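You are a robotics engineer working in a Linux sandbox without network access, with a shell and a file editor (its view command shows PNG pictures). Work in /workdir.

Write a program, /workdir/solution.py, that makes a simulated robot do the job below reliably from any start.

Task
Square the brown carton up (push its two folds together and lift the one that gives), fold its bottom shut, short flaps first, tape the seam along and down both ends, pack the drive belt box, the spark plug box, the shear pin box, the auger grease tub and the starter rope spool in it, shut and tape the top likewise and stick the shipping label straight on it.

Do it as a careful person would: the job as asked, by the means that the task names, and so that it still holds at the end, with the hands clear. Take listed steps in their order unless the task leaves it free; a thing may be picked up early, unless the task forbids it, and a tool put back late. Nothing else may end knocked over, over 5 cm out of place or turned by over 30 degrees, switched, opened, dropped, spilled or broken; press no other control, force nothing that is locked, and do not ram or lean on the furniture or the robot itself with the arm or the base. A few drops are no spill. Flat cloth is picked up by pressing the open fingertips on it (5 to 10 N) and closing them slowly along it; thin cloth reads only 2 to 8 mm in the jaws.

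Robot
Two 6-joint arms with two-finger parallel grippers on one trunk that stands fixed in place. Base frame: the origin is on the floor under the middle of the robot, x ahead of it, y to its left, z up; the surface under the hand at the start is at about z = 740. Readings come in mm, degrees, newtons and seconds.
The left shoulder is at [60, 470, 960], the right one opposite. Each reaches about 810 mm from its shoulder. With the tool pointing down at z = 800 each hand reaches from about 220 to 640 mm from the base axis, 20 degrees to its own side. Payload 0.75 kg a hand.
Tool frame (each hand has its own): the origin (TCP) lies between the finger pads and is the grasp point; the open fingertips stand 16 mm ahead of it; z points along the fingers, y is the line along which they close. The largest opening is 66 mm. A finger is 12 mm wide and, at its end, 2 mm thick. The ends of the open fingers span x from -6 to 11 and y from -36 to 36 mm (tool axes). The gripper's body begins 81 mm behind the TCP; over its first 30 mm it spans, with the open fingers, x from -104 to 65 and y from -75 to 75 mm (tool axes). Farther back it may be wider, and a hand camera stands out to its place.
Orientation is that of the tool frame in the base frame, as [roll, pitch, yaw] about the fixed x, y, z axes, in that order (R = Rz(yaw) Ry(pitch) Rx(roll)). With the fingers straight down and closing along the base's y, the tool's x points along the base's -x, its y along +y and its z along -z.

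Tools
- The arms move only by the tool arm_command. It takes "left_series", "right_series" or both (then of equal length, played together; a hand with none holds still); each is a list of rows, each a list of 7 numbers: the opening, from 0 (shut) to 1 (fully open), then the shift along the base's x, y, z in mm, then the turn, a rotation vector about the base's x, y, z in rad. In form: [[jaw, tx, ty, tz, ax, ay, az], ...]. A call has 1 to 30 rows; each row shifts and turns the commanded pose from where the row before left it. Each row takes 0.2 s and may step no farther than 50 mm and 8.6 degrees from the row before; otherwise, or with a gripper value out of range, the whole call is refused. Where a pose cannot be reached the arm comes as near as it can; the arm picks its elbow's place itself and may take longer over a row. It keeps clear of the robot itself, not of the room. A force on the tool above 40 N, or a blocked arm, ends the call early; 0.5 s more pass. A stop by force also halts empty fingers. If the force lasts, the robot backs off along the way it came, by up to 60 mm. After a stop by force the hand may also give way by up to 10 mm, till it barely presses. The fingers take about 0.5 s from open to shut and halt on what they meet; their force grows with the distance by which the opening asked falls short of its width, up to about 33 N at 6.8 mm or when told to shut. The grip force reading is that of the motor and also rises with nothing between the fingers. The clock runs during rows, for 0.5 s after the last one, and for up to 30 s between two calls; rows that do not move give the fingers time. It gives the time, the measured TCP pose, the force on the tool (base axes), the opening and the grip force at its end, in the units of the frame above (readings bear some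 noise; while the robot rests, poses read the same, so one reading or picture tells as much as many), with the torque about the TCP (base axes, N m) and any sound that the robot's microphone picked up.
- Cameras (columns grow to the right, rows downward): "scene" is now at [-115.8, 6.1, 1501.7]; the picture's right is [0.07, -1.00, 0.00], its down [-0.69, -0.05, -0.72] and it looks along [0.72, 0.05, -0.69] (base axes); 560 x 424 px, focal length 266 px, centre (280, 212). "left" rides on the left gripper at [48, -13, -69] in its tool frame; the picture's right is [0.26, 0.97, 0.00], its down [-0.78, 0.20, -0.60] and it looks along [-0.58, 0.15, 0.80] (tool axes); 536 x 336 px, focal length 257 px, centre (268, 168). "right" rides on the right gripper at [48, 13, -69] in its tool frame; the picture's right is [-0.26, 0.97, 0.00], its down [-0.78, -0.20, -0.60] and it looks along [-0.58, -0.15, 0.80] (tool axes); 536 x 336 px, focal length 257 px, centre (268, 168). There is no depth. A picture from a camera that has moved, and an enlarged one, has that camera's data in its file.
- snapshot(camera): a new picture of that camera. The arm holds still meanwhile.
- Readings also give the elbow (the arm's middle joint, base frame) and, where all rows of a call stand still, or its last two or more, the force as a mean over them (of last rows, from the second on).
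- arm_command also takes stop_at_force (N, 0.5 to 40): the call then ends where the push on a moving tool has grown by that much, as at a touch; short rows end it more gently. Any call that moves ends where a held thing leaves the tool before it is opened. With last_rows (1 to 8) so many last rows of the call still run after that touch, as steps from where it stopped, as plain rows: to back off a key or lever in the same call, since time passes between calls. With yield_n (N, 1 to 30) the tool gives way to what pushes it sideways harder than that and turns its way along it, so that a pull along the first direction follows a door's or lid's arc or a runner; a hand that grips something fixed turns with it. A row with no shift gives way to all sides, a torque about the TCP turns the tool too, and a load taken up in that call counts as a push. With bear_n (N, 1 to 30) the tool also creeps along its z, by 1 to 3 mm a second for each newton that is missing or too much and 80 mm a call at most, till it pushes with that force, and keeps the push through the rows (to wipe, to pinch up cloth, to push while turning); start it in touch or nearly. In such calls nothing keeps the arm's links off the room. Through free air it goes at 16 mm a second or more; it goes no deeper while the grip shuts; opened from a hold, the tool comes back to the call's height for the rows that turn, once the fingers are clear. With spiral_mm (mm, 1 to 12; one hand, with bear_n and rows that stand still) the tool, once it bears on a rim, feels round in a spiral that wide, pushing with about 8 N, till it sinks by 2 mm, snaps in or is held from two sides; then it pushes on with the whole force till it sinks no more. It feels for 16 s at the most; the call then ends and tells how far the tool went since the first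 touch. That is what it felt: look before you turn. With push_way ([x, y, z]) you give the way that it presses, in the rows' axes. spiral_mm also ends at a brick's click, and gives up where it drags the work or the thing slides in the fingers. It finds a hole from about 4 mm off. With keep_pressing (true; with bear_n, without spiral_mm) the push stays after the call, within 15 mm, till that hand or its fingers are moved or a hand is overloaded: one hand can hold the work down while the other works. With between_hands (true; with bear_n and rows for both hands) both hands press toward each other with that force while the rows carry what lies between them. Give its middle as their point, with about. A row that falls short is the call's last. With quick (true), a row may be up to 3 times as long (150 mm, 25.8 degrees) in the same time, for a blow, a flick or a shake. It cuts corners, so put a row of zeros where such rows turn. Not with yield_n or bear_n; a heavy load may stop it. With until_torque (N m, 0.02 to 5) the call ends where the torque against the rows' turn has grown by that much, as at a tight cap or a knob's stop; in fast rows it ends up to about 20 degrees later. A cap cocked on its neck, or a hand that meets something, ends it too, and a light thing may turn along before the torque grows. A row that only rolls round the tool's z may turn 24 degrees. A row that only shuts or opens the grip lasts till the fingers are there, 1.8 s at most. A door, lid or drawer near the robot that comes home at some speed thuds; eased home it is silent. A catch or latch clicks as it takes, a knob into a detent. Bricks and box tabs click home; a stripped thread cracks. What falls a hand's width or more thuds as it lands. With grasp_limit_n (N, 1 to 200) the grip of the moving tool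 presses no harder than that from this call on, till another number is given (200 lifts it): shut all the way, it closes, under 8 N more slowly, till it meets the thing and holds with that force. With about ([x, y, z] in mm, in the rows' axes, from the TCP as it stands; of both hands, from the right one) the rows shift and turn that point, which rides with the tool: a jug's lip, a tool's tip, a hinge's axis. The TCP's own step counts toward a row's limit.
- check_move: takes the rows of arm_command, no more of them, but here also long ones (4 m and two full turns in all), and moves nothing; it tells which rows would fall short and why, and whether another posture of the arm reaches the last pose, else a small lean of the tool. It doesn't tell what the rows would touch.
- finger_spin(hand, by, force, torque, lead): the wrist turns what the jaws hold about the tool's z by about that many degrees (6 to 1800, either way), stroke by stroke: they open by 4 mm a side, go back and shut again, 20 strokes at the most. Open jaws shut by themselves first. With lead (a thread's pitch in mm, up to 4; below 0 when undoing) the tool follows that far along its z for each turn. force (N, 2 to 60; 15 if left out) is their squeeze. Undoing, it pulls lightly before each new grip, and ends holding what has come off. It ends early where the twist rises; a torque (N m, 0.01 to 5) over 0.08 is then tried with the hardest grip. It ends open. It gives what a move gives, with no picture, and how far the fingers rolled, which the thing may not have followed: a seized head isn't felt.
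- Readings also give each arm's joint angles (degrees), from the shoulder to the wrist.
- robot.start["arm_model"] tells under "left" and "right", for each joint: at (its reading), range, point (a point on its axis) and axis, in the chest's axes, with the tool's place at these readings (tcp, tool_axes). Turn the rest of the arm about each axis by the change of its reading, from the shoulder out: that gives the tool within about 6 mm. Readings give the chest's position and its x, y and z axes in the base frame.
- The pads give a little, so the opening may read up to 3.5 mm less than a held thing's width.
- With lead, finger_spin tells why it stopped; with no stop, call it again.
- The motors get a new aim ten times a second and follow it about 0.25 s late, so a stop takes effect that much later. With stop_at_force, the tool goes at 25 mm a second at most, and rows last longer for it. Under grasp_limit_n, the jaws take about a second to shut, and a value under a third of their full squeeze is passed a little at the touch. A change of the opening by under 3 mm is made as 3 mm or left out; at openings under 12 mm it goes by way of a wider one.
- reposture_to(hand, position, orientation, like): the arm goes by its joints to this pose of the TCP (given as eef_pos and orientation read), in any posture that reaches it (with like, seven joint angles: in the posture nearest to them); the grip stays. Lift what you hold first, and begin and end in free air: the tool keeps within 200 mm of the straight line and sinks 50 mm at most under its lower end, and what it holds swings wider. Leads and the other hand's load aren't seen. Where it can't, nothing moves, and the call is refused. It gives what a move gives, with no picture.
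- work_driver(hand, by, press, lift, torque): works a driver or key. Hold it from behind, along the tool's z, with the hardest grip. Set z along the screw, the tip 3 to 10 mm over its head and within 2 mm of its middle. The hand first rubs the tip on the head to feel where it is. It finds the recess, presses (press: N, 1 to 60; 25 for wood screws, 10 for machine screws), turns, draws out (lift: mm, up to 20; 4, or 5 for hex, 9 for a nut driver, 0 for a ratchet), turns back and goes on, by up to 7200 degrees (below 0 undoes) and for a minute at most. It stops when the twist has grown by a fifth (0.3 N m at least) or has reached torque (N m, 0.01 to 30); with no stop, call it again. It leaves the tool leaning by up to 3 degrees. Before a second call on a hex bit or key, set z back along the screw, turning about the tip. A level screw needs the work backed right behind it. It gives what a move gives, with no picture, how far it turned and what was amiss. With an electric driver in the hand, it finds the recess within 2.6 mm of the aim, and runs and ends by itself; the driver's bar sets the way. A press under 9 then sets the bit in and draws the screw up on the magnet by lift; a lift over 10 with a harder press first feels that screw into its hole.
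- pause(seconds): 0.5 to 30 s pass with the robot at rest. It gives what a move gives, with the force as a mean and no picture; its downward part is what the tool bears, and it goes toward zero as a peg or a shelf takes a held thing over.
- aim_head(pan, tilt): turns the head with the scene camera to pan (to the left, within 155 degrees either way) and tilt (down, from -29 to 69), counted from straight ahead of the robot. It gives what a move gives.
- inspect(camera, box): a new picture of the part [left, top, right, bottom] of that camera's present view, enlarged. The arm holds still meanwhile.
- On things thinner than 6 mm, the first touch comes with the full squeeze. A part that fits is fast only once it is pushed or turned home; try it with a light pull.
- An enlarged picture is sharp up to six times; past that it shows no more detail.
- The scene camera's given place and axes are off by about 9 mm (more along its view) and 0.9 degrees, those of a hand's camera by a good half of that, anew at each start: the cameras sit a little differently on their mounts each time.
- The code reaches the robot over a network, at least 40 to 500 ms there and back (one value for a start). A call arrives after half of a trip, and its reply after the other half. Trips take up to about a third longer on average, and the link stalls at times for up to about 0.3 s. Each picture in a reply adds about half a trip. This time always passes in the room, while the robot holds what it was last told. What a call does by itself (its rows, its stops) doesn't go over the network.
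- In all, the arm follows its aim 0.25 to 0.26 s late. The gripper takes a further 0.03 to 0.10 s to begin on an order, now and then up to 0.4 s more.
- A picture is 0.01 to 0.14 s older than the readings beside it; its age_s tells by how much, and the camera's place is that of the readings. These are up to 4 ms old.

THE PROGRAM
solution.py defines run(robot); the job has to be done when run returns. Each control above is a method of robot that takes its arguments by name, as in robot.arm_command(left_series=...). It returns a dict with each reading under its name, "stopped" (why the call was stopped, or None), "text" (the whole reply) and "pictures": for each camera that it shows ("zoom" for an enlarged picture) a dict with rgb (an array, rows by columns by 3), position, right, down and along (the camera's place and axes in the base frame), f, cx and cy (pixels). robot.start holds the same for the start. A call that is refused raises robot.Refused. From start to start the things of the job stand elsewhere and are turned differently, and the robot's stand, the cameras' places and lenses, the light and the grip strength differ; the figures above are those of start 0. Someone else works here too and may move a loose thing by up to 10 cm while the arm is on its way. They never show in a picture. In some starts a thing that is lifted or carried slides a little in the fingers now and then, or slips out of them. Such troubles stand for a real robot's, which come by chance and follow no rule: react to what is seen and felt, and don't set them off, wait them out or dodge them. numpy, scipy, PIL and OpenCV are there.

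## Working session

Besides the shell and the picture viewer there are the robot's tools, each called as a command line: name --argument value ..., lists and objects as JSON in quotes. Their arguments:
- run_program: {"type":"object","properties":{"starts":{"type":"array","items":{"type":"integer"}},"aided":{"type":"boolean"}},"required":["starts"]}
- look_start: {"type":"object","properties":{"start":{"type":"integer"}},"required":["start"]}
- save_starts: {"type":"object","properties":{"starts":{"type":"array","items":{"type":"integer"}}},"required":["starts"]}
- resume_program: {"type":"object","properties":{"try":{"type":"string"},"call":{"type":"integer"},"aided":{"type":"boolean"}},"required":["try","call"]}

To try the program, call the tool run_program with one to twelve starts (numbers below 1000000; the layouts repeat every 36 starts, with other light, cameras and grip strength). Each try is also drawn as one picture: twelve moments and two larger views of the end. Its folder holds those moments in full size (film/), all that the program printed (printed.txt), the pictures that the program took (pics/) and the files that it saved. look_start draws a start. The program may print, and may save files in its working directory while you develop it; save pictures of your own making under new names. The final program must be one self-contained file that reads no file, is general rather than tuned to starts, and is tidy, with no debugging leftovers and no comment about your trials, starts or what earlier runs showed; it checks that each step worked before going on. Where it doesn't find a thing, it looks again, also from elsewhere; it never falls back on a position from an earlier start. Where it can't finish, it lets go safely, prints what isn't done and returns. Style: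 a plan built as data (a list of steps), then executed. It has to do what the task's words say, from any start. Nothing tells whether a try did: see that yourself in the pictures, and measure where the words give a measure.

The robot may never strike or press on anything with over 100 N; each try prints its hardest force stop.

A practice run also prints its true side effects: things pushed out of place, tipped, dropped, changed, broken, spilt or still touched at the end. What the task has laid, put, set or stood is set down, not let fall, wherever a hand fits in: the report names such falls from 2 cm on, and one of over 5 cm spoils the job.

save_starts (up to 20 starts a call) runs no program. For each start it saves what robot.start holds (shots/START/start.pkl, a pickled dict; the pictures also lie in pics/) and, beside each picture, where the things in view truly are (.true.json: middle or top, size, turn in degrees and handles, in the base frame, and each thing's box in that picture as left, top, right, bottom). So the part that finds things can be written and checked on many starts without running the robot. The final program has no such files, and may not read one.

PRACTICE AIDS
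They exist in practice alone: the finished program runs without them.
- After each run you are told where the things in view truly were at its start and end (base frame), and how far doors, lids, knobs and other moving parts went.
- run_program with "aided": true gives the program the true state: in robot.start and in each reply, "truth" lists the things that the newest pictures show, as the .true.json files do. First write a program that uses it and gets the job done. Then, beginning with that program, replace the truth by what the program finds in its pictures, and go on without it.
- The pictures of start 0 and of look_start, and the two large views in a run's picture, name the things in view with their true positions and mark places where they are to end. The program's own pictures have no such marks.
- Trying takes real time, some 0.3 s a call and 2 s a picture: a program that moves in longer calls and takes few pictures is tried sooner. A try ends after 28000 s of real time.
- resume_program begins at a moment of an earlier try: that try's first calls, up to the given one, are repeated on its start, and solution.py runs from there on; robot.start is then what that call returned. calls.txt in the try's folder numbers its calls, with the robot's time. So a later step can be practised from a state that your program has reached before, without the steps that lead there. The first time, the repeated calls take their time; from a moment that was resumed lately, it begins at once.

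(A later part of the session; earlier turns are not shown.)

```bash
cd /workdir && cat s2/f_find.py
```

```text
CLEAR, SURE, LIKELY, GLIMPSED = 0.65, 0.55, 0.3, 0.07  # how much of a thing a view shows
HAND_CAMERA = vec(48, 0, -69)  # in the tool's axes
LOOKOUTS = np.vstack([grid([230], range(450, -301, -150), [TABLE]), grid((380, 540), (400, 130, -130, -400), [TABLE])])
TAPE_SPOTS = {'start': [grid(range(-102, -30, 4), (-8, 8), [3])],
              'finish': [grid(range(-102, 103, 4), (-8, 8), [3]), grid([HALF[0]], (-8, 8), range(-34, -9, 3))]}


class Eyes:
    """What is known of the things on the bench, and the looks that renew it."""

    def __init__(self, robot):
        self.rig = Rig(robot)
        self.cameras = Cameras(self.rig)
        self.goods = [Good(*good) for good in GOODS]
        self.gun, self.feeder, self.leaflet = Gun(), Feeder(), Leaflet()
        self.carton = None
        self.doubted = None  # the pose of a thing that a look from close by did not bear out

    def obstacles(self, *without):
        things = [*self.goods, self.carton, self.gun, self.feeder, self.leaflet]
        return [STAND] + [block for thing in things if thing and thing not in without for block in thing.blocks()]

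    def park(self, *hands):
        self.rig.travel(dict.fromkeys(sorted(hands or HANDS, key=lambda h: -self.rig.pose(h).p[2]), HOME), self.obstacles())

    def find_everything(self):
        likeness = Likeness(self.cameras.whole(), Leaflet.parts)
        guesses = [level(x, y, TABLE, 0) for x, y in grid(range(480, 840, 20), range(-400, 401, 50))]
        leaflet = likeness.fit(max(guesses, key=likeness.total))
        self.leaflet.pose = leaflet.pose if leaflet.share > LIKELY else None
        self.find_carton()
        self.find_things()

    # -------------------------------------------- the rigid things

    def looks(self, thing, views):
        """Views in which to seek a thing: those at hand, of where it was, of the whole bench, and from the hands."""
        yield views
        if thing.pose:
            yield [self.close_look(thing, thing.pose)]
        yield self.cameras.overview()
        for spot in LOOKOUTS:
            yield self.look_from_above(spot)

    def close_look(self, thing, pose):
        return self.cameras.zoom(pose @ thing.middle, thing.radius)

    def look_from_above(self, spot):
        """The view of a spot from a free hand, if one can get there, with as little as can be in the line of sight."""
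        def option(hand, lean, roll):
            outward = azimuth(spot - SHOULDER[hand])
            pose = Pose(spot, axes(leaning(heading(outward), lean), heading(outward + 90 + roll))) @ Pose(vec(50, 0, -290))
            line = np.linspace(spot, pose @ HAND_CAMERA, 30)[3:]
            room = min(30, *(block.distance(line).min() for block in (STAND, *self.carton.blocks())))
            return 0.3 * lean + 0.05 * abs(roll) - room, [pose]

        free = [hand for hand, arm in self.rig.arms.items() if not len(arm.held)]
        variants = [{hand: [option(hand, lean, roll) for lean in (0, 15, 30) for roll in range(-135, 136, 45)]}
                    for hand in free]
        try:
            choice = self.rig.choose(variants, self.obstacles(), [], dict.fromkeys(free, OPENING), 30)
        except Stuck:
            return []
        (hand, way), = choice.items()
        self.rig.travel({hand: way.postures[0]}, self.obstacles(), {hand: OPENING})
        view = self.cameras.from_hand(hand)
        self.park(hand)
        return [view]

    def sight(self, thing, view):
        """Where a view shows a thing best: on the bench, in the carton, or on the carton while that is flat."""
        flat = self.carton.is_flat
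        blocks = self.obstacles(thing, *self.goods, flat and self.carton)[1:]
        if self.gun.grip:
            blocks += self.gun.blocks_at(self.rig.pose('right') @ self.gun.grip.inv())
        sighting = search(view, thing.parts, thing.z, thing.yaws, self.cameras.field, blocks)
        if flat and sighting.pose and self.carton.blocks()[0].distance(vec(*sighting.pose.p[:2], TABLE + 5)) < -4:
            return search(view, thing.parts, thing.z + FLAT_TOP - TABLE, thing.yaws, self.cameras.field, blocks)
        return sighting

    def settles(self, sighting):
        """Whether a sighting is as good as can be had; little shows of what lies in the carton or close to the stand."""
        share, pose = sighting
        return share > SURE or share > LIKELY and (self.carton.holds(pose.p) or STAND.distance(pose.p) < 50)

    def follow_up(self, thing, seen):
        """Looks again at a thing that was only glimpsed: enlarged, and then from a hand."""
        if seen.share > GLIMPSED and not self.settles(seen):
            seen = best_of([seen, self.sight(thing, self.close_look(thing, seen.pose))])
            if not self.settles(seen):
                seen = best_of([seen, *(self.sight(thing, view) for view in self.look_from_above(seen.pose @ thing.middle))])
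        return seen

    def find(self, thing, views=()):
        best = NOTHING
        for more in self.looks(thing, views):
            best = best_of([best, self.follow_up(thing, best_of(self.sight(thing, view) for view in more))])
            if self.settles(best):
                break
        if best.share < LIKELY:
            raise Stuck(f'the {thing.name} is not to be seen')
        thing.pose, thing.packed = best.pose, self.carton.holds(best.pose.p)

    def find_things(self):
        views = self.cameras.overview()
        for thing in (self.gun, self.feeder, *self.goods):
            if not (thing.packed or thing.grip):
                self.find(thing, views)

    def shows_in_carton(self, good):
        view = self.cameras.zoom(good.pose.p, 110)
        return Likeness(view, good.parts, view.hidden(good.pose.p, self.carton.blocks())).fit(good.pose).share > GLIMPSED

    def stays(self, thing, hand):
        """Whether a look from close by shows a thing in its place; glare may hide one end of a good."""
        was = thing.pose
        if thing is self.carton:
            likeness = self.look_at_carton(thing)
            return all(was.gap(likeness.place(likeness.place(thing, False), True).pose) < vec(8, 4))
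        is_good = thing in self.goods
        likeness = Likeness(self.cameras.from_hand(hand) if is_good else self.close_look(thing, was), thing.parts)
        seen = likeness.fit(was, len(thing.yaws) > 1)
        return likeness.share(was) > 0 and all(was.gap(seen.pose) < vec(30 if is_good and seen.share < CLEAR else 8, 6))

    def check_place(self, thing, hand):
        """Makes sure that a thing is still where a hand is about to work on it.

        The arm can spoil this look; so it is left out for a doubted place at which a free look has since found the thing.
        """
        doubted, self.doubted = self.doubted, None
        if not (doubted and max(doubted.gap(thing.pose)) < 3 or self.stays(thing, hand)):
            self.doubted = thing.pose
            raise Stuck(f'the {thing.name} seems to have been moved')

    def find_gun_in_hand(self):
        """Finds how the gun has swung and slid in the jaws."""
        tool, gun = self.rig.pose('right'), self.gun
        view = self.cameras.zoom(tool @ gun.grip.inv() @ vec(-80, 30, 0), 130)
        likeness, scale = Likeness(view, gun.head), view.f / length(tool.p - view.place.p)

        def grip(x):
            return GUN_GRIP.turned(Y, x[0]).turned(Z, x[1]).shifted(vec(x[2], 0, x[3]))

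        def score(x):
            return likeness.total(tool @ grip(x).inv()) / scale ** 2 - vec(0, 40, 2, 2) @ np.square(x)

        guess = max((vec(swing, 0, 0, 0) for swing in range(-51, 31, 3)), key=score)
        found = grip(climb(score, guess, vec(2, 1, 3, 3), 3)[1])
        if likeness.share(tool @ found.inv()) < SURE:
            raise Stuck('the tape gun is not to be seen in the hand')
        gun.grip, self.rig.arms['right'].held = found, placed(found.inv(), GUN_BALLS)

    # -------------------------------------------- the carton, its tape and its label

    def look_at_carton(self, carton):
        return CartonLikeness(self.cameras.zoom(carton.middle, 190), self.leaflet.blocks())

    def fit_carton(self, guesses):
        """Fits the best of some guesses in a close view, and again if it lies off that view's middle."""
        likeness = self.look_at_carton(guesses[0])
        best = max(map(likeness.fit, guesses), key=lambda sighting: likeness.total(sighting.pose))
        if length(best.pose.middle - guesses[0].middle) > 35:
            return self.look_at_carton(best.pose).fit(best.pose)
        return best

    def postures(self):
        """The ways in which the carton may lie or stand, from what has been done to it."""
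        if self.carton is None:
            return [Carton.lying(0 * Z, 0)]
        if max(*self.carton.flaps, *self.carton.far_flaps) > 30:
            return [self.carton]
        lying = [Carton.lying(0 * Z, self.carton.rim.yaw, shear) for shear in (2, 35, 80)]
        return [*lying, Carton(level(0, 0, ON_FLAPS, self.carton.rim.yaw), 88, [0] * 4, [0] * 4)]

    def guess_carton(self):
        """The likeliest places and postures of the carton, from the brown that the scene camera shows on the bench."""
        view = self.cameras.whole()
        likeness = CartonLikeness(view, self.leaflet.blocks())
        spots = CHART[::10, ::10][MID_BENCH[::10, ::10]]
        pixel = view.pixels(spots[sample(blur(likeness.brown, 20), view.pixels(spots)[None]).argmax()])
        guesses = []
        for posture, swing in itertools.product(self.postures(), range(0, 180, 45)):
            shift = on_level(view.place, view.rays(pixel), posture.middle[2]) - posture.middle
            guesses.append(likeness.place(posture.changed(vec(*shift[:2], swing, 0, 0, 0, 0, 0)), False))
        guesses = sorted(guesses, key=lambda guess: -likeness.area(guess.panels()))[:2]
        return [guess.changed(swing * np.eye(8)[2]) for guess in guesses for swing in (0, 180)]

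    def find_carton(self):
        best = self.fit_carton([self.carton]) if self.carton else NOTHING
        if best.share < 0.5:
            best = best_of([best, self.fit_carton(self.guess_carton())])
        if best.share < LIKELY:
            raise Stuck('the carton is not to be seen')
        self.carton = best.pose.facing_left() if best.pose.stands else best.pose

    def tape_lies(self, part):
        """Whether the tape covers the seam, and the near end wall, as far as a part of the taping should have brought it."""
        view = self.cameras.zoom(self.carton.rim.p, 130)
        orange = np.float32(view.shows('orange'))
        return all(sample(orange, view.pixels(self.carton.rim @ spots)[None]).mean() > 0.92 for spots in TAPE_SPOTS[part])

    def label_waits(self, hand):
        return Likeness(self.cameras.from_hand(hand), [(LABEL, 'white')]).share(self.feeder.pose) > 0.05

    def find_label_in_hand(self):
        """Finds how the label, which hangs straight down, has turned and slid in the jaws."""
        tool = self.rig.pose('right')
        hanging = tool @ self.feeder.grip.inv()
        label = Likeness(self.cameras.zoom(hanging.p, 90), [(LABEL, 'pale')]).fit(hanging)
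        if label.share > SURE:
            self.feeder.grip = label.pose.inv() @ tool

    def find_label(self):
        """The label's pose in the frame of the carton's rim; None if it is not on the top."""
        rim = self.carton.rim
        view, top = self.cameras.zoom(rim.p, 130), Block(rim, (150, 110, 60))
        label = search(view, [(LABEL, 'white')], rim.p[2] + BOARD, range(0, 180, 15), top, self.leaflet.blocks())
        return rim.inv() @ label.pose if label.share > SURE else None
```

```bash
cd /workdir && sed -n 1,400p s2/g_job.py
```

```text
# ---------------------------------------------------------------- the job

# Places (x, y, heading) where both arms can do their part.
FLAT_PLACE = (370, 45, 90)
FOLDING_PLACE = (348, -25, 136)
PACKING_PLACE = (345, 8, 136)
START_PLACE = (346, 102, 125)  # for the tape's start
FINISH_PLACE = (392, -62, 155)  # for the tape's finish
LABELLING_PLACE = (358, 20, 124)
TURNING_PLACE = (395, 70, 92)  # of the diagonal about which the carton is turned over

END = HALF[0] + ROLLER  # the roller's middle when it bears on an end wall
TOP = ROLLER + BOARD / 2
ON_HANDLE = tip_pose(vec(-196.5, 33.5, -16), axes(-Z, -Y))

# The roller's strokes: its middle (x, z) over the seam, how far the handle leans back, and its push (N) ahead and down.
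STROKES = {
    'start': [(-END - 40, 20, 50, 0, 0), (-END - 15, -32, 57, 0, 0), (-END, -32, 57, 11, 0), (-END, -18, 57, 11, 0),
              (-END, 2, 57, 11, 0), (-END + 3, 30, 50, 0, 0), (-97, 34, 36, 0, 0), (-100, TOP, 32, 2, 9),
              (-50, TOP, 22, 2, 9), (-4, TOP, 15, 2, 9), (-30, 50, 20, 0, 0), (-70, 90, 35, 0, 0)],
    'finish': [(-50, 70, 0, 0, 0), (-50, TOP + 5, 0, 0, 0), (-45, TOP, 0, 2, 9), (20, TOP, -5, 2, 9), (60, TOP, -20, 2, 9),
               (105, TOP, -34, 2, 9), (108, 36, -36, 0, 0), (END + 18, 30, -48, 0, 0), (END + 14, -6, -58, 0, 0),
               (END, -6, -58, -16, 0), (END, -24, -58, -19, 0), (END, -43, -58, -19, 0), (END + 20, -35, -50, 0, 0),
               (END + 25, 0, -35, 0, 0), (END + 25, 50, -25, 0, 0), (END - 10, 90, -20, 0, 0)]}
LABEL_PLACES = [level(0, y, 3, yaw) for y in (-30, 30) for yaw in (180, 0)]
PINCH = -42 * X  # where the fingertips hold the label
LABEL_TILTS = (20, 27, 14, 34)  # by which they bend its end up


def on_flap(carton, side, key, face, sway, edgewise):
    """Shut fingertips on a flap's outer (1) or inner (-1) face; the key is (flap angle, way from its crease, lean)."""
    angle, reach, lean = key
    along, out, _ = carton.wall(side).R.T
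    point = carton.flap(side, angle) @ vec(0, face * (6 if edgewise else 3), reach)
    return tip_pose(point, turn(out, sway) @ axes(leaning(-out, lean), -along if edgewise else out))


def on_corner(carton, corner, depth, gap, lean):
    """Open fingers astride one of the carton's upright edges, each on one wall."""
    out = carton.rim.R @ unit([*corner, 0])
    point = carton.rim @ vec(*(HALF * corner + [corner[1] * SHORT / 2 * cos(carton.shear), 0]), -depth)
    return tip_pose(point + out * (gap - OPENING / 2), axes(leaning(-out, lean), np.cross(Z, out)))


def from_above(path, height):
    return [path[0].shifted(height * Z), *path, path[-1].shifted(height * Z)]


def both_rolls(cost, path):
    return [(cost, path), (cost, [pose.rolled() for pose in path])]


class Job(Eyes):
    """The steps of the job, and the checks that tell whether they are done."""

    def __init__(self, robot):
        super().__init__(robot)
        self.done = set()
        self.label = None  # where it sticks, in the frame of the carton's rim

    # -------------------------------------------- getting there and back

    def approach(self, choice, openings=None, watched=None):
        """Brings the hands to the starts of their ways, makes sure that the work is still there, and gives the paths."""
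        self.rig.travel({hand: way.postures[0] for hand, way in choice.items()}, self.obstacles(), openings)
        self.rig.settle({hand: way.path[0] for hand, way in choice.items()}, 3)
        if watched:
            self.check_place(watched, next(iter(choice)))
        return {hand: way.path for hand, way in choice.items()}

    def approach_to(self, thing, variants, openings, touched=None, enough=12.0):
        """Chooses how the hands will work on a thing, and approaches it."""
        openings = openings if isinstance(openings, dict) else dict.fromkeys(HANDS, openings)
        touched = thing.blocks() if touched is None else touched
        choice = self.rig.choose(variants, self.obstacles(thing), touched, openings, enough)
        return self.approach(choice, openings, thing)

    def move_through(self, paths, part, **how):
        self.rig.move({hand: path[part] for hand, path in paths.items()}, **how)

    def stand_back_and_look(self, expected):
        self.carton = expected
        self.park()
        self.find_carton()

    def draw_back(self, hand):
        self.rig.arms[hand].aim = None
        if np.abs(self.rig.joints(hand) - HOME).max() > 5:
            pose = self.rig.pose(hand)
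            with suppress(Stuck):
                self.rig.move({hand: [pose.backed(15).shifted(10 * Z), pose.backed(45).shifted(45 * Z)]})

    def recover(self):
        """Draws the hands back from a step that went wrong, frees them of the gun and looks at everything anew."""
        if self.holds_gun() and self.rig.width('right') < 10:
            self.gun.grip = None
            self.rig.arms['right'].unload()
        pinching = {hand: 30 for hand, arm in self.rig.arms.items()
                    if arm.opening < 1 < self.rig.width(hand) and not len(arm.held)}
        if pinching:
            self.rig.grip(pinching)
        for hand in sorted(HANDS, reverse=True):
            self.draw_back(hand)
        self.park()
        if self.carton:
            self.find_carton()
            self.let_go()
            self.find_things()

    def let_go(self):
        """Puts the gun back, if it is in the hand, and takes the hands clear."""
        if self.holds_gun():
            self.put_gun_back()
        self.park()

    def calibrate(self):
        self.rig.travel(dict.fromkeys(HANDS, HOME), UNSEEN)
        self.cameras.calibrate()
        self.done.add('calibrated')

    def is_calibrated(self):
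        return 'calibrated' in self.done

    def knows_the_bench(self):
        return all(thing.pose for thing in (self.gun, self.feeder, *self.goods))

    # -------------------------------------------- the goods

    def pick_ways(self, hand, good, grip):
        """Ways to take a good with a grip; a box that is met a little askew comes into line as the jaws shut."""
        if good.is_round:
            stances = [(0, yaw, 0) for yaw in range(0, 360, 20)]
        else:
            stances = [(0.4 * abs(skew) + 0.025 * sway ** 2, yaw + skew, sway)
                       for yaw in (0, 180) for skew in (0, -12, 12, -24, 24) for sway in (0, -12, 12, -22, 22)]
        options = []
        for cost, yaw, sway in stances:
            swayed = Pose(max(0, OPENING / 2 * abs(sin(sway)) - 9) * Z, turn(X, sway))
            down = level(*good.pose.p, good.pose.yaw + yaw) @ swayed @ grip
            options.append((cost, [down.backed(30).shifted(45 * Z), down.backed(35), down, down.shifted(55 * Z)]))
        return self.rig.ways(hand, options, self.obstacles(good), good.blocks(), self.opening_for(good), 10)

    @staticmethod
    def opening_for(good):
        return min(OPENING, good.size[1] + 30)

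    @staticmethod
    def grip_on(good, lean):
        return tip_pose(vec(5 * sin(lean), 0, 9 + 6 * abs(sin(lean)) - good.size[2] / 2), axes(leaning(X, lean), Y))

    def plan_transfer(self, hand, good, targets, leans, into=None):
        """The best grip, way to pick and way to put, for taking a good to one of some (cost, pose) targets."""
        best = np.inf, None
        blocks, touched, rise = self.obstacles(good, into), into.blocks() if into else [], 185 if into else 60
        for lean in leans:
            grip = self.grip_on(good, lean)
            picks = self.pick_ways(hand, good, grip)
            if not picks or picks[0].score + 0.1 * abs(lean) - 10 > best[0]:
                continue
            options = [(cost, [(target @ grip).shifted(rise * Z), target @ grip]) for cost, target in targets]
            puts = self.rig.ways(hand, options, blocks, touched, good.size[1] + 10, 10)
            if puts and picks[0].score + puts[0].score + 0.1 * abs(lean) < best[0]:
                best = picks[0].score + puts[0].score + 0.1 * abs(lean), (grip, picks[0], puts[0])
        return best[1]

    def transfer(self, hand, good, grip, pick, put):
        """Takes a good from one place to another; if it cannot be set down there, it goes back to where it lay."""
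        rig, arm = self.rig, self.rig.arms[hand]
        _, near, down, lifted = self.approach({hand: pick}, {hand: self.opening_for(good)}, good)[hand]
        rig.move({hand: near})
        rig.settle({hand: near})
        rig.move({hand: down}, step=12)
        rig.settle({hand: down}, 3.5)
        if rig.is_borne(hand):
            raise Stuck(f'the fingers have come down on the {good.name}')
        rig.grip({hand: 0})
        if not any(-7 < rig.width(hand) - side < 9 for side in good.size[1:]):
            rig.grip({hand: self.opening_for(good)})
            raise Stuck(f'the jaws have missed the {good.name}')
        good.pose, arm.held = None, np.c_[grip.inv() @ good.outline(), np.full(len(good.outline()), 2)]
        try:
            rig.move({hand: lifted}, step=15)
            self.set_down(hand, good, grip, put)
        except Stuck:
            if len(arm.held):
                self.draw_back(hand)
                self.set_down(hand, good, grip, pick._replace(path=[lifted, down], postures=pick.postures[::-1]))
            raise

    def set_down(self, hand, good, grip, way):
        """Lowers a good until it stands, on another one if that is in its place."""
        rig, arm = self.rig, self.rig.arms[hand]
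        above, down = self.approach({hand: way})[hand]
        rig.settle({hand: above}, 1.5)
        if rig.width(hand) < min(good.size) - 9:
            arm.unload()
            raise Stuck(f'the {good.name} has slipped out')
        for height, step in ((34, 15), (22, 6), (11, 6), (0, 6)):
            rig.move({hand: down.shifted(height * Z)}, step=step, rest=not height)
            if rig.is_borne(hand, 15):
                break
        rig.grip({hand: min(OPENING, good.size[1] + 10)})
        good.pose = down.shifted(height * Z) @ grip.inv()
        arm.unload()
        rig.move({hand: above}, step=15)

    def is_at_hand(self, good):
        """Whether a good lies clear of the work on the carton, where the left hand can take it for packing."""
        return good.packed or ((good.pose @ good.outline())[:, 1].min() > 315
                               and all(self.pick_ways('left', good, self.grip_on(good, lean)) for lean in (-21, 0)))

    def goods_are_at_hand(self):
        return all(good.pose and self.is_at_hand(good) for good in self.goods)

    def spots_for(self, good, hand, spots, z):
        """Poses for a good on free spots, lying along the arm's reach, with costs that favour room around it."""
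        others, targets = self.obstacles(good, self.carton), []
        for x, y, cost in spots:
            pose = level(x, y, z + good.size[2] / 2 + 1, azimuth(vec(x, y, 0) - SHOULDER[hand]))
            room = min(block.distance(pose @ good.outline()).min() for block in others)
            if room > 20 and self.cameras.bench.distance(pose.p) < -15:
                targets += [(cost + 0.4 * max(0, 50 - room), stance) for stance in (pose, pose.rolled())]
        return sorted(targets, key=lambda target: target[0])[:16]

    def put_a_good_aside(self):
        """Moves one good to the left of the bench; one that is too far off goes first onto the flat carton."""
        if not self.knows_the_bench():
            self.find_things()
        waiting = [good for good in self.goods if not self.is_at_hand(good)]
        aside = [(x, y, 0.04 * (545 - y) + 0.02 * abs(x - 430))
                 for x, y in grid(range(290, 600, 15), (360, 385, 430, 455, 480, 520, 545))]
        halfway = [(x, y, 0.03 * abs(y - 40)) for x, y in grid(range(280, 440, 25), range(-50, 100, 25))
                   if self.carton.blocks()[0].distance(vec(x, y, TABLE + 5) + 50 * grid((-1, 1), (-1, 1), [0])).max() < 0]
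        moves = [('left', good, aside, TABLE) for good in sorted(waiting, key=lambda good: -good.pose.p[1])]
        moves += [('right', good, halfway, FLAT_TOP) for good in waiting if good.pose.p[0] > 470]
        for hand, good, spots, z in moves:
            targets = self.spots_for(good, hand, spots, z)
            plan = self.plan_transfer(hand, good, targets, (0, -20, 20, -35, 35, -50, 50, -62, 62))
            if plan:
                self.transfer(hand, good, *plan)
                self.park(hand)
                return self.find_things()
        if waiting:
            self.drag_clear(waiting[0])

    def drag_clear(self, good):
        """Presses shut fingertips on a good that the jaws cannot get at, and draws it a little way into the open."""
        others, outline, options = self.obstacles(good), good.pose @ good.outline(), []
        top = good.pose @ (good.size[2] / 2 * Z)
        for way in map(heading, range(0, 360, 30)):
            room = [min(block.distance(outline + far * way).min() for block in others) for far in (0, 10, 20, 30)]
            for lean in (15, 35, 55) if min(room) > min(5, room[0] - 2) else ():
                path = [tip_pose(top + far * way, axes(leaning(-way, lean), way)) for far in (-4, 26)]
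                cost = 0.1 * lean - min(room[-1], 30) - 8 * way @ unit(vec(400, 400, TABLE) - top)
                options += both_rolls(cost, from_above(path, 45))
        (hand, path), = self.approach_to(good, [{hand: options} for hand in HANDS], 0).items()
        self.rig.move({hand: path[1]}, step=10)
        self.rig.press({hand: -6 * Z})
        self.rig.move({hand: path[2]}, step=5, push={hand: -6 * Z})
        self.rig.move({hand: path[3]}, step=10)
        self.park(hand)
        self.find_things()

    def is_packed(self, index):
        return self.goods[index].packed

    def pack(self, index):
        good, rim = self.goods[index], self.carton.rim
        self.find(good)
        if good.packed:
            return
        x, y = good.slot
        sway = 16 * np.sign(y)
        low = Pose(0 * Z, turn(X, sway)) @ good.outline()
        slot = rim @ Pose([x, y, FLOOR + 2 - low[:, 2].min() - rim.p[2]], turn(X, sway))
        leans = 0, -8, 8, -15, 15, -21, 21, -27, 27
        plan = self.plan_transfer('left', good, [(0, slot), (0, slot.rolled())], leans, self.carton)
        if plan is None:
            raise Stuck(f'there is no way to pack the {good.name}')
        self.transfer('left', good, *plan)
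        self.stand_back_and_look(self.carton)
        good.packed = self.shows_in_carton(good)

    # -------------------------------------------- setting the carton up

    def is_at(self, place, within=12):
        x, y, yaw = place
        return length(self.carton.middle[:2] - [x, y]) < within and abs(wrap(self.carton.rim.yaw - yaw)) < within / 3

    def lies_to_hand(self):
        return not self.carton.is_flat or self.is_at(FLAT_PLACE, 20)

    def drag_flat_carton(self):
        """Both hands press on the flat carton and draw it to its place, or as far toward it as they can."""
        start = level(*self.carton.middle[:2], FLAT_TOP, self.carton.rim.yaw)
        goal = level(*FLAT_PLACE[:2], FLAT_TOP, FLAT_PLACE[2])
        others, outline = self.obstacles(self.carton)[1:], grid(np.linspace(-187, 187, 9), np.linspace(-127, 127, 7), [-5])
        variants = []
        for share, lead in itertools.product((1, 0.6, 0.3), (1, 2.5, 0.4)):
            steps = [Pose(start.toward(goal, t ** (1 / lead) * share).p, start.toward(goal, t ** lead * share).R)
                     for t in np.linspace(0, 1, 6)]
            room = [min(block.distance(step @ outline).min() for block in others) for step in steps]
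            if min(room) < min(8, room[0] - 2):
                continue
            variant = {hand: [] for hand in HANDS}
            for (hand, side), lean, closing in itertools.product(zip(HANDS, (1, -1)), (15, 30), (X, Y)):
                spot = steps[3].R.T @ vec(-25, 85 * side, 0)
                path = [tip_pose(step @ spot, axes(leaning(-side * Y, lean), closing)) for step in steps]
                variant[hand] += both_rolls(30 * (1 - share) + 0.1 * lean, from_above(path, 40))
            variants.append(variant)
        paths = self.approach_to(self.carton, variants, 0)
        down = dict.fromkeys(HANDS, -12 * Z)
        self.move_through(paths, 1, step=10)
        self.rig.press(down)
        self.move_through(paths, slice(2, -1), step=8, push=down)
        self.move_through(paths, -1, step=10)
        end = paths['left'][-2].p + paths['right'][-2].p - paths['left'][1].p - paths['right'][1].p
        turned = azimuth(paths['left'][-2].p - paths['right'][-2].p) - azimuth(paths['left'][1].p - paths['right'][1].p)
        middle = (paths['left'][1].p + paths['right'][1].p) / 2
        self.stand_back_and_look(self.carton.at(self.carton.rim.turned(Z, turned, middle).shifted(end / 2)))

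    def is_squared(self):
        return 62 < self.carton.shear < 110

    def square_up(self):
        """The left hand backs one fold; the right pushes the other to it and lifts it past square, as card springs back."""
        rig, u, shear = self.rig, self.carton.rim.R[:, 0], self.carton.shear
        backed_fold = vec(*self.carton.middle[:2], TABLE) + (LONG + SHORT * cos(shear)) / 2 * u

        def backing(point, lean):
            return tip_pose(point, axes(leaning(-u, lean), u))

        def hooking(point, lean):
            R = axes(leaning(u, lean), u)
            return tip_pose(point + OPENING / 2 * R[:, 1], R)

        free_fold = backed_fold - (LONG + SHORT * cos(shear)) * u + SHORT * (sin(shear) - sin(2)) * Z
        beside = {'left': backing(backed_fold + 11 * u, 25), 'right': hooking(free_fold - 16 * u, 13)}
        above = (40 + SHORT * sin(shear)) * Z
        variant = {hand: [(0, [pose.shifted(above), pose])] for hand, pose in beside.items()}
        self.approach_to(self.carton, [variant], {'left': 0, 'right': OPENING})
        rig.move(beside, step=12)
        rig.press(dict.fromkeys(HANDS, -4 * Z), 2)
        rig.move({'right': rig.pose('right').shifted(8 * Z)}, rest=2)
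        rig.move({'right': rig.pose('right').shifted(22 * u)}, step=6, push={'left': -3 * Z - 8 * u, 'right': 8 * u})
        back, hook = rig.tip('left'), rig.pose('right') @ vec(0, -OPENING / 2, TIP)

        def slide(angle):
            return -np.interp(angle, [50, 86], [0, 100]) * u

        def lifted(angle):
            point = hook + SHORT * (u * (cos(shear) - cos(angle)) + Z * (sin(angle) - sin(shear))) + slide(angle)
            return hooking(point, np.interp(angle, [12, 90], [13, 25]))

        for angle, force in ((6, 14), (11, 24), (22, 10), (35, 7), (50, 5), (68, 5), (86, 5)):
            if angle > shear:
                diagonal = unit(u * (LONG + SHORT * cos(angle)) - Z * SHORT * sin(angle))
                rise, lean = np.interp(angle, [35, 86], [0, 10]), np.interp(angle, [35, 75], [25, 36])
                backer = backing(back + slide(angle) + rise * Z, lean)
                rig.move({'left': backer, 'right': lifted(angle)}, step=8, rest=4 * (force > 20),
                         push={'left': -force * (diagonal @ u) * u, 'right': force * diagonal})
        rig.press({'right': 4 * u - 14 * Z}, 2)
        rig.move({'left': [rig.pose('left').shifted(70 * u + 30 * Z), rig.pose('left').shifted(130 * u + 170 * Z)]})
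        for angle in (95, 105, 120, 135):
            rig.move({'right': lifted(angle)}, step=8, push={'right': 4 * u * (angle < 110) - 14 * Z})
        rig.wait(1)
        rig.move({'right': [lifted(angle) for angle in (120, 105, 90, 78)]}, step=12, push={'right': NO_FORCE})
        rig.move({'right': rig.pose('right').shifted(-20 * u + 50 * Z)})
        self.stand_back_and_look(Carton.lying(backed_fold + slide(86) - (LONG + SHORT * cos(85)) / 2 * u, azimuth(u), 85))

    def stands(self):
        return self.carton.stands

    def stand_up(self):
        """The right hand takes the upper bottom flap and tips the carton onto its open top flaps."""
        rig, carton = self.rig, self.carton
        start = carton.pose
        u, _, out = start.R.T
        crease = carton.flap(3, carton.flaps[3])
        options = []
        for slant, half_turn in itertools.product((35, 25, 45), (180, 0)):
            grip = tip_pose(crease @ (56 * Z), axes(-out * cos(slant) + u * sin(slant), Z))
            bent = grip.turned(u, 10, crease.p).turned(u, 10)
            goal = level(*FOLDING_PLACE[:2], ON_FLAPS - WALL / 2, FOLDING_PLACE[2] + half_turn)
            swing = wrap(goal.yaw - start.yaw)
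            keys = (20, 0, 125, 0), (45, 0.1, 170, 0), (70, 0.45, 185, 0.4), (90, 1, 170, 1)
            stations = [Pose([*start.toward(goal, share).p[:2], TABLE + z], turn(Z, part * swing) @ turn(u, tilt) @ start.R)
                        for tilt, part, z, share in keys]
            carried = [station @ start.inv() @ grip for station in (*stations, goal)]
            path = [bent.backed(45).shifted(40 * Z), bent.backed(45), bent, *carried, carried[-1].backed(50)]
            options += both_rolls(0.2 * abs(slant - 35), path)
        path = self.approach_to(self.carton, [{'right': options}], 56, touched=[])['right']
        rig.move({'right': path[1]})
        rig.settle({'right': path[1]})
        rig.move({'right': path[2]}, step=15)
        rig.grip({'right': 0})
        if not 0.8 < rig.width('right') < 8:
            rig.grip({'right': 56})
```

```bash
cd /workdir && sed -n 400,780p s2/g_job.py
```

```text
            rig.grip({'right': 56})
            raise Stuck('the jaws have missed the flap')
        rig.move({'right': path[3:-2]}, step=20)
        rig.move({'right': path[-2]}, step=10, push={'right': -3 * Z})
        rig.grip({'right': 40})
        rig.move({'right': path[-1]})
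        self.stand_back_and_look(carton.at(level(*FOLDING_PLACE[:2], ON_FLAPS, FOLDING_PLACE[2])))

    def slide_to(self, place, _within):
        goal = level(*place[:2], self.carton.rim.p[2], place[2])
        if np.abs(self.carton.flaps[list(SHORT_SIDES)]).max() < 20:
            self.lead_by_flap(goal)
        else:
            self.push_by_corners(goal)

    def lead_by_flap(self, goal):
        """One hand pinches a standing short flap and leads the carton over the bench."""
        rig, carton = self.rig, self.carton
        variants = []
        for hand, side, share in itertools.product(HANDS, SHORT_SIDES, (1, 0.5)):
            flaps = [carton.at(carton.rim.toward(goal, t)).flap(side, carton.flaps[side]) for t in np.linspace(0, share, 7)]
            options = []
            for lean in (0, -20, 20):
                path = [flap @ tip_pose(45 * Z, axes(leaning(X, lean), Y)) for flap in flaps]
                options += both_rolls(30 * (1 - share) + 0.2 * abs(lean), from_above(path, 60))
            variants.append({hand: options})
        (hand, path), = self.approach_to(carton, variants, 50).items()
        rig.move({hand: path[1]}, step=15)
        rig.grip({hand: 0})
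        rig.move({hand: path[2:-1]}, step=15)
        rig.settle({hand: path[-2]})
        rig.grip({hand: 30})
        rig.move({hand: path[-1]})
        self.stand_back_and_look(carton.at(path[-2] @ path[1].inv() @ carton.rim))

    def push_by_corners(self, goal):
        """Both hands take two opposite corners between their fingers.

        With the gun in the right, the left pushes one corner alone, and turns farther, as the carton then lags behind.
        """
        carton, alone = self.carton, self.holds_gun()
        goal = goal.turned(Z, 0.25 * alone * wrap(goal.yaw - carton.rim.yaw))
        depth = 65 if carton.rim.p[2] > UPRIGHT + 30 else 45
        shift, spin = goal.p - carton.rim.p, np.radians(wrap(goal.yaw - carton.rim.yaw))
        variants = []
        for share, corner in itertools.product((1, 0.6), grid((-1, 1), (-1, 1))):
            steps = [carton.at(carton.rim.toward(goal, t)) for t in np.linspace(0, share, 5)]
            lever = steps[2].rim.R @ vec(*(HALF * corner), 0)
            wobble = alone * abs(np.cross(lever, shift)[2] - 105 ** 2 * spin) / (length(shift) + 1)
            if lever @ (shift if alone else -Y) > 0 or wobble > 70:
                continue
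            variants.append({hand: [option for lean in (45, 33, 22, 58) for option in both_rolls(
                25 * (1 - share) + 0.1 * abs(lean - 45) + 0.3 * wobble,
                [on_corner(carton, own, depth - 50, 55, lean), on_corner(carton, own, depth, 25, lean),
                 *(on_corner(step, own, depth, 0, lean) for step in steps),
                 on_corner(steps[-1], own, depth, 25, lean), on_corner(steps[-1], own, depth - 50, 55, lean)])]
                for hand, own in zip(HANDS, [corner] if alone else [corner, -corner])})
        paths = self.approach_to(carton, variants, OPENING, touched=[])
        self.move_through(paths, 1, step=20)
        self.rig.settle({hand: path[1] for hand, path in paths.items()})
        self.move_through(paths, slice(2, -2), step=10)
        self.move_through(paths, slice(-2, None), step=20)
        self.stand_back_and_look(carton.at(paths['left'][-3] @ paths['left'][2].inv() @ carton.rim))

    def is_upright(self):
        return self.carton.stands and self.carton.rim.p[2] < UPRIGHT + 15

    def turn_over(self):
        """Both hands clamp two opposite corners and roll the carton about the diagonal between them."""
        rig, carton, depth = self.rig, self.carton, 82
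        start = carton.rim @ level(0, 0, -depth, -azimuth(HALF))
        end = level(*TURNING_PLACE[:2], UPRIGHT - WALL + depth + 1, TURNING_PLACE[2])
        top = Pose([*end.p[:2], TABLE + 200], end.R)
        keys = [(start.shifted(70 * Z), 0, 40, 60), (start, 0, 40, 25), (start, 0, 40, 0),
                (start.shifted(40 * Z), 0, 40, 0), (top, 0, 30, 0), *((top, roll, 0, 0) for roll in range(0, 181, 30)),
                (end.shifted(40 * Z), 180, -28, 0), (end, 180, -28, 0),
                (end.shifted(15 * Z), 180, -28, 40), (end.shifted(120 * Z), 180, -28, 70)]
        signs = {'left': 1, 'right': -1}

        def clamp(hand, way, frame, roll, tilt, gap):
            out, tilt = signs[hand] * X, min(tilt, 22) if hand == 'left' else tilt
            point = signs[hand] * vec(length(HALF) - 31 + gap, 11.7, 0)
            grip = tip_pose(point, axes(leaning(-out, 90 - tilt), np.cross(out, Z)))
            return frame @ Pose(0 * Z, turn(X, way * roll)) @ grip

        variants = [{hand: [(0, [clamp(hand, way, *key) for key in keys])] for hand in HANDS} for way in (1, -1)]
        paths = self.approach_to(self.carton, variants, OPENING, touched=[])
        self.move_through(paths, 1, step=20)
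        rig.settle({hand: path[1] for hand, path in paths.items()})
        self.move_through(paths, 2, step=8)

        def carry(i, deeper, **how):
            inward = {hand: -signs[hand] * keys[i][0].R[:, 0] for hand in HANDS}
            goals = {h: paths[h][i].shifted(deeper * inward[h]) for h in HANDS}
            rig.move(goals, push={h: 12 * inward[h] for h in HANDS}, **how)
            return np.mean([(rig.pose(h).p - paths[h][i].p) @ inward[h] for h in HANDS])

        deeper = 0
        for _ in range(3):
            before, deeper = deeper, carry(2, deeper, rest=3)
            if deeper - before < 1.5:
                break
        if deeper > 16:
            raise Stuck('the hands find no hold on the corners')
        for i in range(3, len(keys) - 2):
            carry(i, deeper, step=14)
        self.move_through(paths, -2, step=8)
        self.move_through(paths, -1)
        turned = carton.at(end @ Pose(0 * Z, turn(X, 180)) @ start.inv() @ carton.rim).from_other_end()
        self.stand_back_and_look(turned.at(level(*turned.rim.p[:2], UPRIGHT, turned.rim.yaw)).facing_left())

    # -------------------------------------------- the flaps

    def reach_for_flaps(self, sides, keys, face, edgewise):
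        """Brings each hand to one of two opposite flaps, and gives their paths through the keys that lie ahead of them."""
        carton = self.carton
        carton.shear = 90
        first = face * min(face * carton.flaps[list(sides)])
        keys = [(first - face * 18, 108, keys[0][2]), (first - face * 18, 60, keys[0][2]),
                *itertools.dropwhile(lambda key: face * key[0] < face * first, keys)]
        variant = {hand: [option for sway in (0, -5, 5, -10, 10, -20, 20) for option in both_rolls(
            0.2 * abs(sway), [on_flap(carton, side, key, face, sway, edgewise) for key in keys])[:2 - edgewise]]
            for hand, side in zip(HANDS, sides)}
        return self.approach_to(carton, [variant], 0, carton.panels(without=sides)), [face * key[0] for key in keys]

    def bend_flaps(self, sides, keys, face, edgewise, hold, rest):
        """Leads two flaps through some keys and holds them at the farthest for some seconds, so that their creases set."""
        paths, angles = self.reach_for_flaps(sides, keys, face, edgewise)
        farthest = np.argmax(angles) + 1
        self.carton.flaps[list(sides)] = rest
        self.move_through(paths, slice(1, farthest), step=12)
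        self.rig.wait(hold)
        self.move_through(paths, slice(farthest, None), step=15)
        self.stand_back_and_look(self.carton)

    def long_flaps_are_spread(self):
        return self.carton.flaps[list(LONG_SIDES)].max() < -9

    def spread_long_flaps(self):
        """Makes room between them for the gripper."""
        keys = [(-10, 55, 25), (-25, 52, 25), (-45, 50, 25), (-20, 60, 25), (-10, 110, 25)]
        self.bend_flaps((3, 1), keys, -1, True, 3, -17)

    def short_flaps_are_in(self):
        return self.carton.flaps[list(SHORT_SIDES)].min() > 33

    def fold_short_flaps_in(self):
        """Between the long flaps, still standing, they wedge the walls square."""
        keys = [(0, 60, 15), (30, 58, 15), (60, 58, 15), (90, 52, 15), (100, 47, 15), (60, 55, 22), (15, 105, 22)]
        self.bend_flaps(SHORT_SIDES, keys, 1, False, 1, 50)

    def short_flaps_stay_down(self):
        return self.carton.flaps[list(SHORT_SIDES)].min() > 76

    def crease_short_flaps(self):
        """Bends them well past level, so that they stay down and the long flaps can pass over their edges."""
        keys = [(0, 60, 15), (35, 58, 15), (70, 55, 15), (100, 55, 15), (120, 55, 8), (135, 55, 3), (149, 55, 0),
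                (130, 50, 5), (90, 45, 15), (20, 100, 15)]
        self.bend_flaps(SHORT_SIDES, keys, 1, True, 9, 87)

    def long_flaps_are_folded(self):
        return self.carton.flaps[list(LONG_SIDES)].min() > 38

    def fold_long_flaps(self):
        keys = [(0, 55, 45), (15, 55, 45), (30, 55, 45), (45, 52, 45), (60, 50, 45), (75, 48, 42), (94, 48, 42),
                (40, 60, 45), (10, 110, 45)]
        self.bend_flaps((3, 1), keys, 1, False, 5, 53)

    # -------------------------------------------- the tape

    def holds_gun(self):
        return self.gun.grip is not None

    def gun_is_back(self):
        return self.gun.taken_at is None

    @staticmethod
    def drooping(grip, angles):
        """The tool's way while the gun's head rests on the bench and its handle swings in the jaws."""
        return [grip.shifted(190 * (grip.R[:, 0] * (1 - cos(angle)) + Z * sin(angle))) for angle in angles]

    def take_gun(self):
        """Lifts the handle in an eased grip, so that it swings until its end bears on the palm, then grips it hard."""
        rig, arm = self.rig, self.rig.arms['right']
        self.find(self.gun)
        options = []
        for skew in (0, -4, 4, -8, 8, -12, 12, -16, 16):
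            grip = (self.gun.pose @ ON_HANDLE).turned(Z, skew)
            options.append((0.5 * abs(skew), [grip.shifted(80 * Z), grip, *self.drooping(grip, (10, 20, 30, 40, 50, 60))]))
        path = self.approach_to(self.gun, [{'right': options}], 50, enough=6)['right']
        rig.move({'right': path[1]}, step=15)
        rig.settle({'right': path[1]}, 1.5)
        rig.grip({'right': 0})
        if not 14 < rig.width('right') < 28:
            rig.grip({'right': 50})
            raise Stuck('the jaws have missed the handle')
        self.gun.pose, self.gun.taken_at, self.gun.grip = None, self.gun.taken_at or path[1], GUN_GRIP
        arm.load, arm.held = 4.5, placed(GUN_GRIP.inv(), GUN_BALLS)
        rig.limit_grip('right', 12)
        try:
            rig.move({'right': path[2:]}, step=15, rest=2)
        finally:
            rig.limit_grip('right', 200)
        rig.move({'right': path[-1].shifted(80 * Z)})
        self.park('right')
        self.find_gun_in_hand()

    def put_gun_back(self):
        if not self.holds_gun():
            self.take_gun()
        rig, arm, grip = self.rig, self.rig.arms['right'], self.gun.taken_at
        arc = self.drooping(grip, (55, 40, 30, 20, 10, 0))
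        rig.travel({'right': inverse('right', arc[0].shifted(80 * Z), 1)}, self.obstacles())
        rig.move({'right': arc[:4]}, step=15)
        arm.load = 2.0
        rig.move({'right': arc[4:]}, step=10)
        rig.grip({'right': 50})
        self.gun.pose, self.gun.taken_at, self.gun.grip = grip @ ON_HANDLE.inv(), None, None
        arm.unload()
        rig.move({'right': grip.shifted(110 * Z)})
        self.park('right')
        self.find(self.gun)

    def rolling(self, x, z, lean):
        """The tool's pose for the roller's middle at (x, z) over the seam; the handle leans back by so much."""
        gun = Pose([x, -2, z], np.column_stack([-Z, -X, Y]) @ turn(Z, -lean))
        return self.carton.rim @ gun @ self.gun.grip

    def roll(self, poses, stroke):
        """Takes the gun through a stroke, steering its roller back where a push bends it off.

        Gives the number of rips heard before the roller bears on the top: tape is drawn off only once its end has taken.
        """
        rig, grip, along = self.rig, self.gun.grip, self.carton.rim.R[:, 0]
        drift, rips, rig.sounds = 0 * Z, [], ''
        for gun, (*_, ahead, down) in zip(poses, stroke):
            if down:
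                rips.append(rig.sounds.count('rip'))
            if not ahead:
                rig.move({'right': gun @ grip}, step=12)
                drift = 0 * Z
                continue
            rig.move({'right': gun.shifted(-drift) @ grip}, step=5, push={'right': ahead * along - down * Z}, rest=1)
            normal, miss = Z if down else along, (rig.pose('right') @ grip.inv()).p - gun.p
            drift = drift + 0.6 * (miss - normal * (miss @ normal))
        return rips[0]

    def is_taped(self, part):
        return part in self.carton.taped

    def tape(self, part):
        """The left hand holds the carton down while the right rolls on the tape's start or its finish."""
        if not self.holds_gun():
            self.take_gun()
        self.find_gun_in_hand()
        rig, carton, rim, stroke = self.rig, self.carton, self.carton.rim, STROKES[part]
        if part == 'start':
            holds = [(0.2 * abs(lean - 30), [rim @ tip_pose(vec(45, 0, z), axes(leaning(-X, lean), Y)) for z in (85, 3)])
                     for lean in (30, 20, 40)]
        else:
            holds = [(0.1 * abs(lean - 50), [(rim @ tip_pose(vec(-30, -55, z), R)).backed(back)
                                             for z, back in ((45, 50), (20, 0), (4, 0))])
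                     for lean in (50, 38, 62) for way in (145, 125, 105, 90)
                     for R in [axes(leaning(heading(way), lean), heading(way + 90))]]
        rolls = [(0.5 * abs(more), [self.rolling(x, z, lean + more) for x, z, lean, *_ in stroke])
                 for more in (0, -4, 4, -8, 8)]
        openings = {'left': OPENING if part == 'start' else 0, 'right': 0}
        choice = rig.choose([{'left': [option for hold in holds for option in both_rolls(*hold)], 'right': rolls}],
                            self.obstacles(carton), carton.panels(without=range(4)), openings, 10)
        hold = self.approach({'left': choice['left']}, openings, carton)['left']
        rig.move({'left': hold[1:]}, step=10)
        rig.bear_down('left', 25 if part == 'start' else 28)
        carton.flaps[:] = 90
        strokes = [pose @ self.gun.grip.inv() for pose in self.approach({'right': choice['right']})['right']]
        self.find_gun_in_hand()
        rips_on_wall = self.roll(strokes, stroke)
        self.park('right')
        rig.move({'left': hold[-2::-1]}, step=15)
        self.stand_back_and_look(carton)
        if not self.tape_lies(part) or part == 'start' and rips_on_wall < 2:
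            raise Stuck('the tape has not taken all along')
        self.carton.taped.append(part)
        self.carton.flaps[:] = 90

    # -------------------------------------------- the label

    def laying(self, grip):
        """Ways to set the hanging end of a label on the top, let the rest down after it and draw the fingers out."""
        def hinged(tool, angle, back=0, up=0):
            return tool.shifted(vec(99 * (1 - cos(angle)) - back, 0, 99 * sin(angle) + up))

        keys = [(36, 0, 40), (36,), (25,), (14,), (4,), (4, 0, 5), (4, 30, 5), (4, 60, 50)]
        return [(0.3 * abs(tilt - 20), [self.carton.rim @ place @ hinged(grip.turned(Y, tilt, PINCH), *key) for key in keys])
                for place in LABEL_PLACES for tilt in LABEL_TILTS]

    def peeling(self):
        """Ways to peel the label off, with the fingers askew or rolled, that let it be laid where the carton stands."""
        options, blocks, panels = [], self.obstacles(self.carton), self.carton.blocks()
        for skew, roll in itertools.product((0, -12, 12, -24, 24), (0, 180)):
            grip = tip_pose(PINCH, axes(heading(skew), Z)).rolled(roll)
            lays = self.rig.ways('right', self.laying(grip), blocks, panels, 0, 12)
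            for tilt in LABEL_TILTS if lays and lays[0].margin > 5 else ():
                path = [self.feeder.pose @ grip.turned(Y, tilt, PINCH).shifted(vec(x, 0, z))
                        for x, z in ((-43, 50), (-38, 3), (0, 0), (-3, 15), (-18, 110))]
                options.append((0.3 * abs(tilt - 20) + 0.3 * abs(skew) + lays[0].score, path))
        return options

    def can_be_labelled(self, *place):
        ways = self.rig.ways('right', self.peeling(), self.obstacles(self.feeder), self.feeder.blocks(), 24, 12)
        return bool(ways) and ways[0].score < -10 or self.is_at(*place)

    def holds_label(self):
        return self.feeder.grip is not None

    def take_label(self):
        """Pinches the end that stands out from the feeder, and peels the label off."""
        rig = self.rig
        self.find(self.feeder)
        path = self.approach_to(self.feeder, [{'right': self.peeling()}], 24)['right']
        rig.move({'right': path[1]}, step=15)
        rig.settle({'right': path[1]})
        rig.move({'right': path[2]}, step=8)
        rig.grip({'right': 0})
        rig.move({'right': path[3]}, step=5)
        rig.move({'right': path[4]}, step=10)
        if self.label_waits('right'):
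            raise Stuck('the jaws have missed the label')
        grip = self.feeder.pose.inv() @ path[2]
        self.feeder.grip = grip.turned(Y, -np.degrees(np.arctan(grip.R[0, 1] / grip.R[2, 1])), PINCH)
        rig.arms['right'].held = placed(self.feeder.grip.inv(), grid([40], (-35, 0, 35), (-50, 0), [8]))

    def show_label(self):
        """Lets the label hang straight down before the scene camera, to see how it sits in the jaws."""
        grip, options = self.feeder.grip, []
        for x, y in grid((300, 340, 380), (-240, -280, -200)):
            facing = heading(azimuth(self.cameras.scene.place.p - vec(x, y, 0)))
            hanging = Pose([x, y, TABLE + 150], np.column_stack([-Z, np.cross(Z, facing), facing]))
            options.append((0.02 * abs(x - 300) + 0.02 * abs(y + 240), [hanging @ grip]))
        self.approach(self.rig.choose([{'right': options}], self.obstacles(), [], {'right': 0}))
        self.find_label_in_hand()

    def label_is_on(self):
        return self.label is not None

    def lay_label(self):
        rig = self.rig
        self.show_label()
        path = self.approach_to(self.carton, [{'right': self.laying(self.feeder.grip)}], 0)['right']
        rig.move({'right': path[1:5]}, step=6)
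        rig.arms['right'].unload()
        rig.move({'right': path[5]}, jaws={'right': 12}, rest=4)
        rig.move({'right': path[6]}, step=5)
        rig.move({'right': path[7]}, step=10)
        self.stand_back_and_look(self.carton)
        self.label = self.find_label()

    def label_is_pressed(self):
        return 'label pressed' in self.done and abs(wrap(self.label.yaw, 180)) < 10

    def press_label(self):
        """Dabs the label down all over, from its middle outward."""
        label, dabs = self.carton.rim @ self.label, (0, 22, 44, -22, -44)
        points, options = [50 * Z, *(x * X for x in dabs), vec(dabs[-1], 0, 50)], []
        for lean in (0, -15, 15, -30, 30):
            options += both_rolls(0.2 * abs(lean), [label @ tip_pose(point, axes(leaning(X, lean), Y)) for point in points])
        (hand, path), = self.approach_to(self.carton, [{hand: options} for hand in HANDS], 44).items()
        for pose in path[1:-1]:
            self.rig.move({hand: pose.shifted(8 * Z)}, step=15)
            self.rig.move({hand: pose}, step=4, push={hand: -9 * Z}, rest=3)
            self.rig.move({hand: pose.shifted(8 * Z)}, step=4)
        self.rig.move({hand: path[-1]})
        self.stand_back_and_look(self.carton)
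        if self.find_label() is None:
            raise Stuck('the label has come off')
        self.done.add('label pressed')
```

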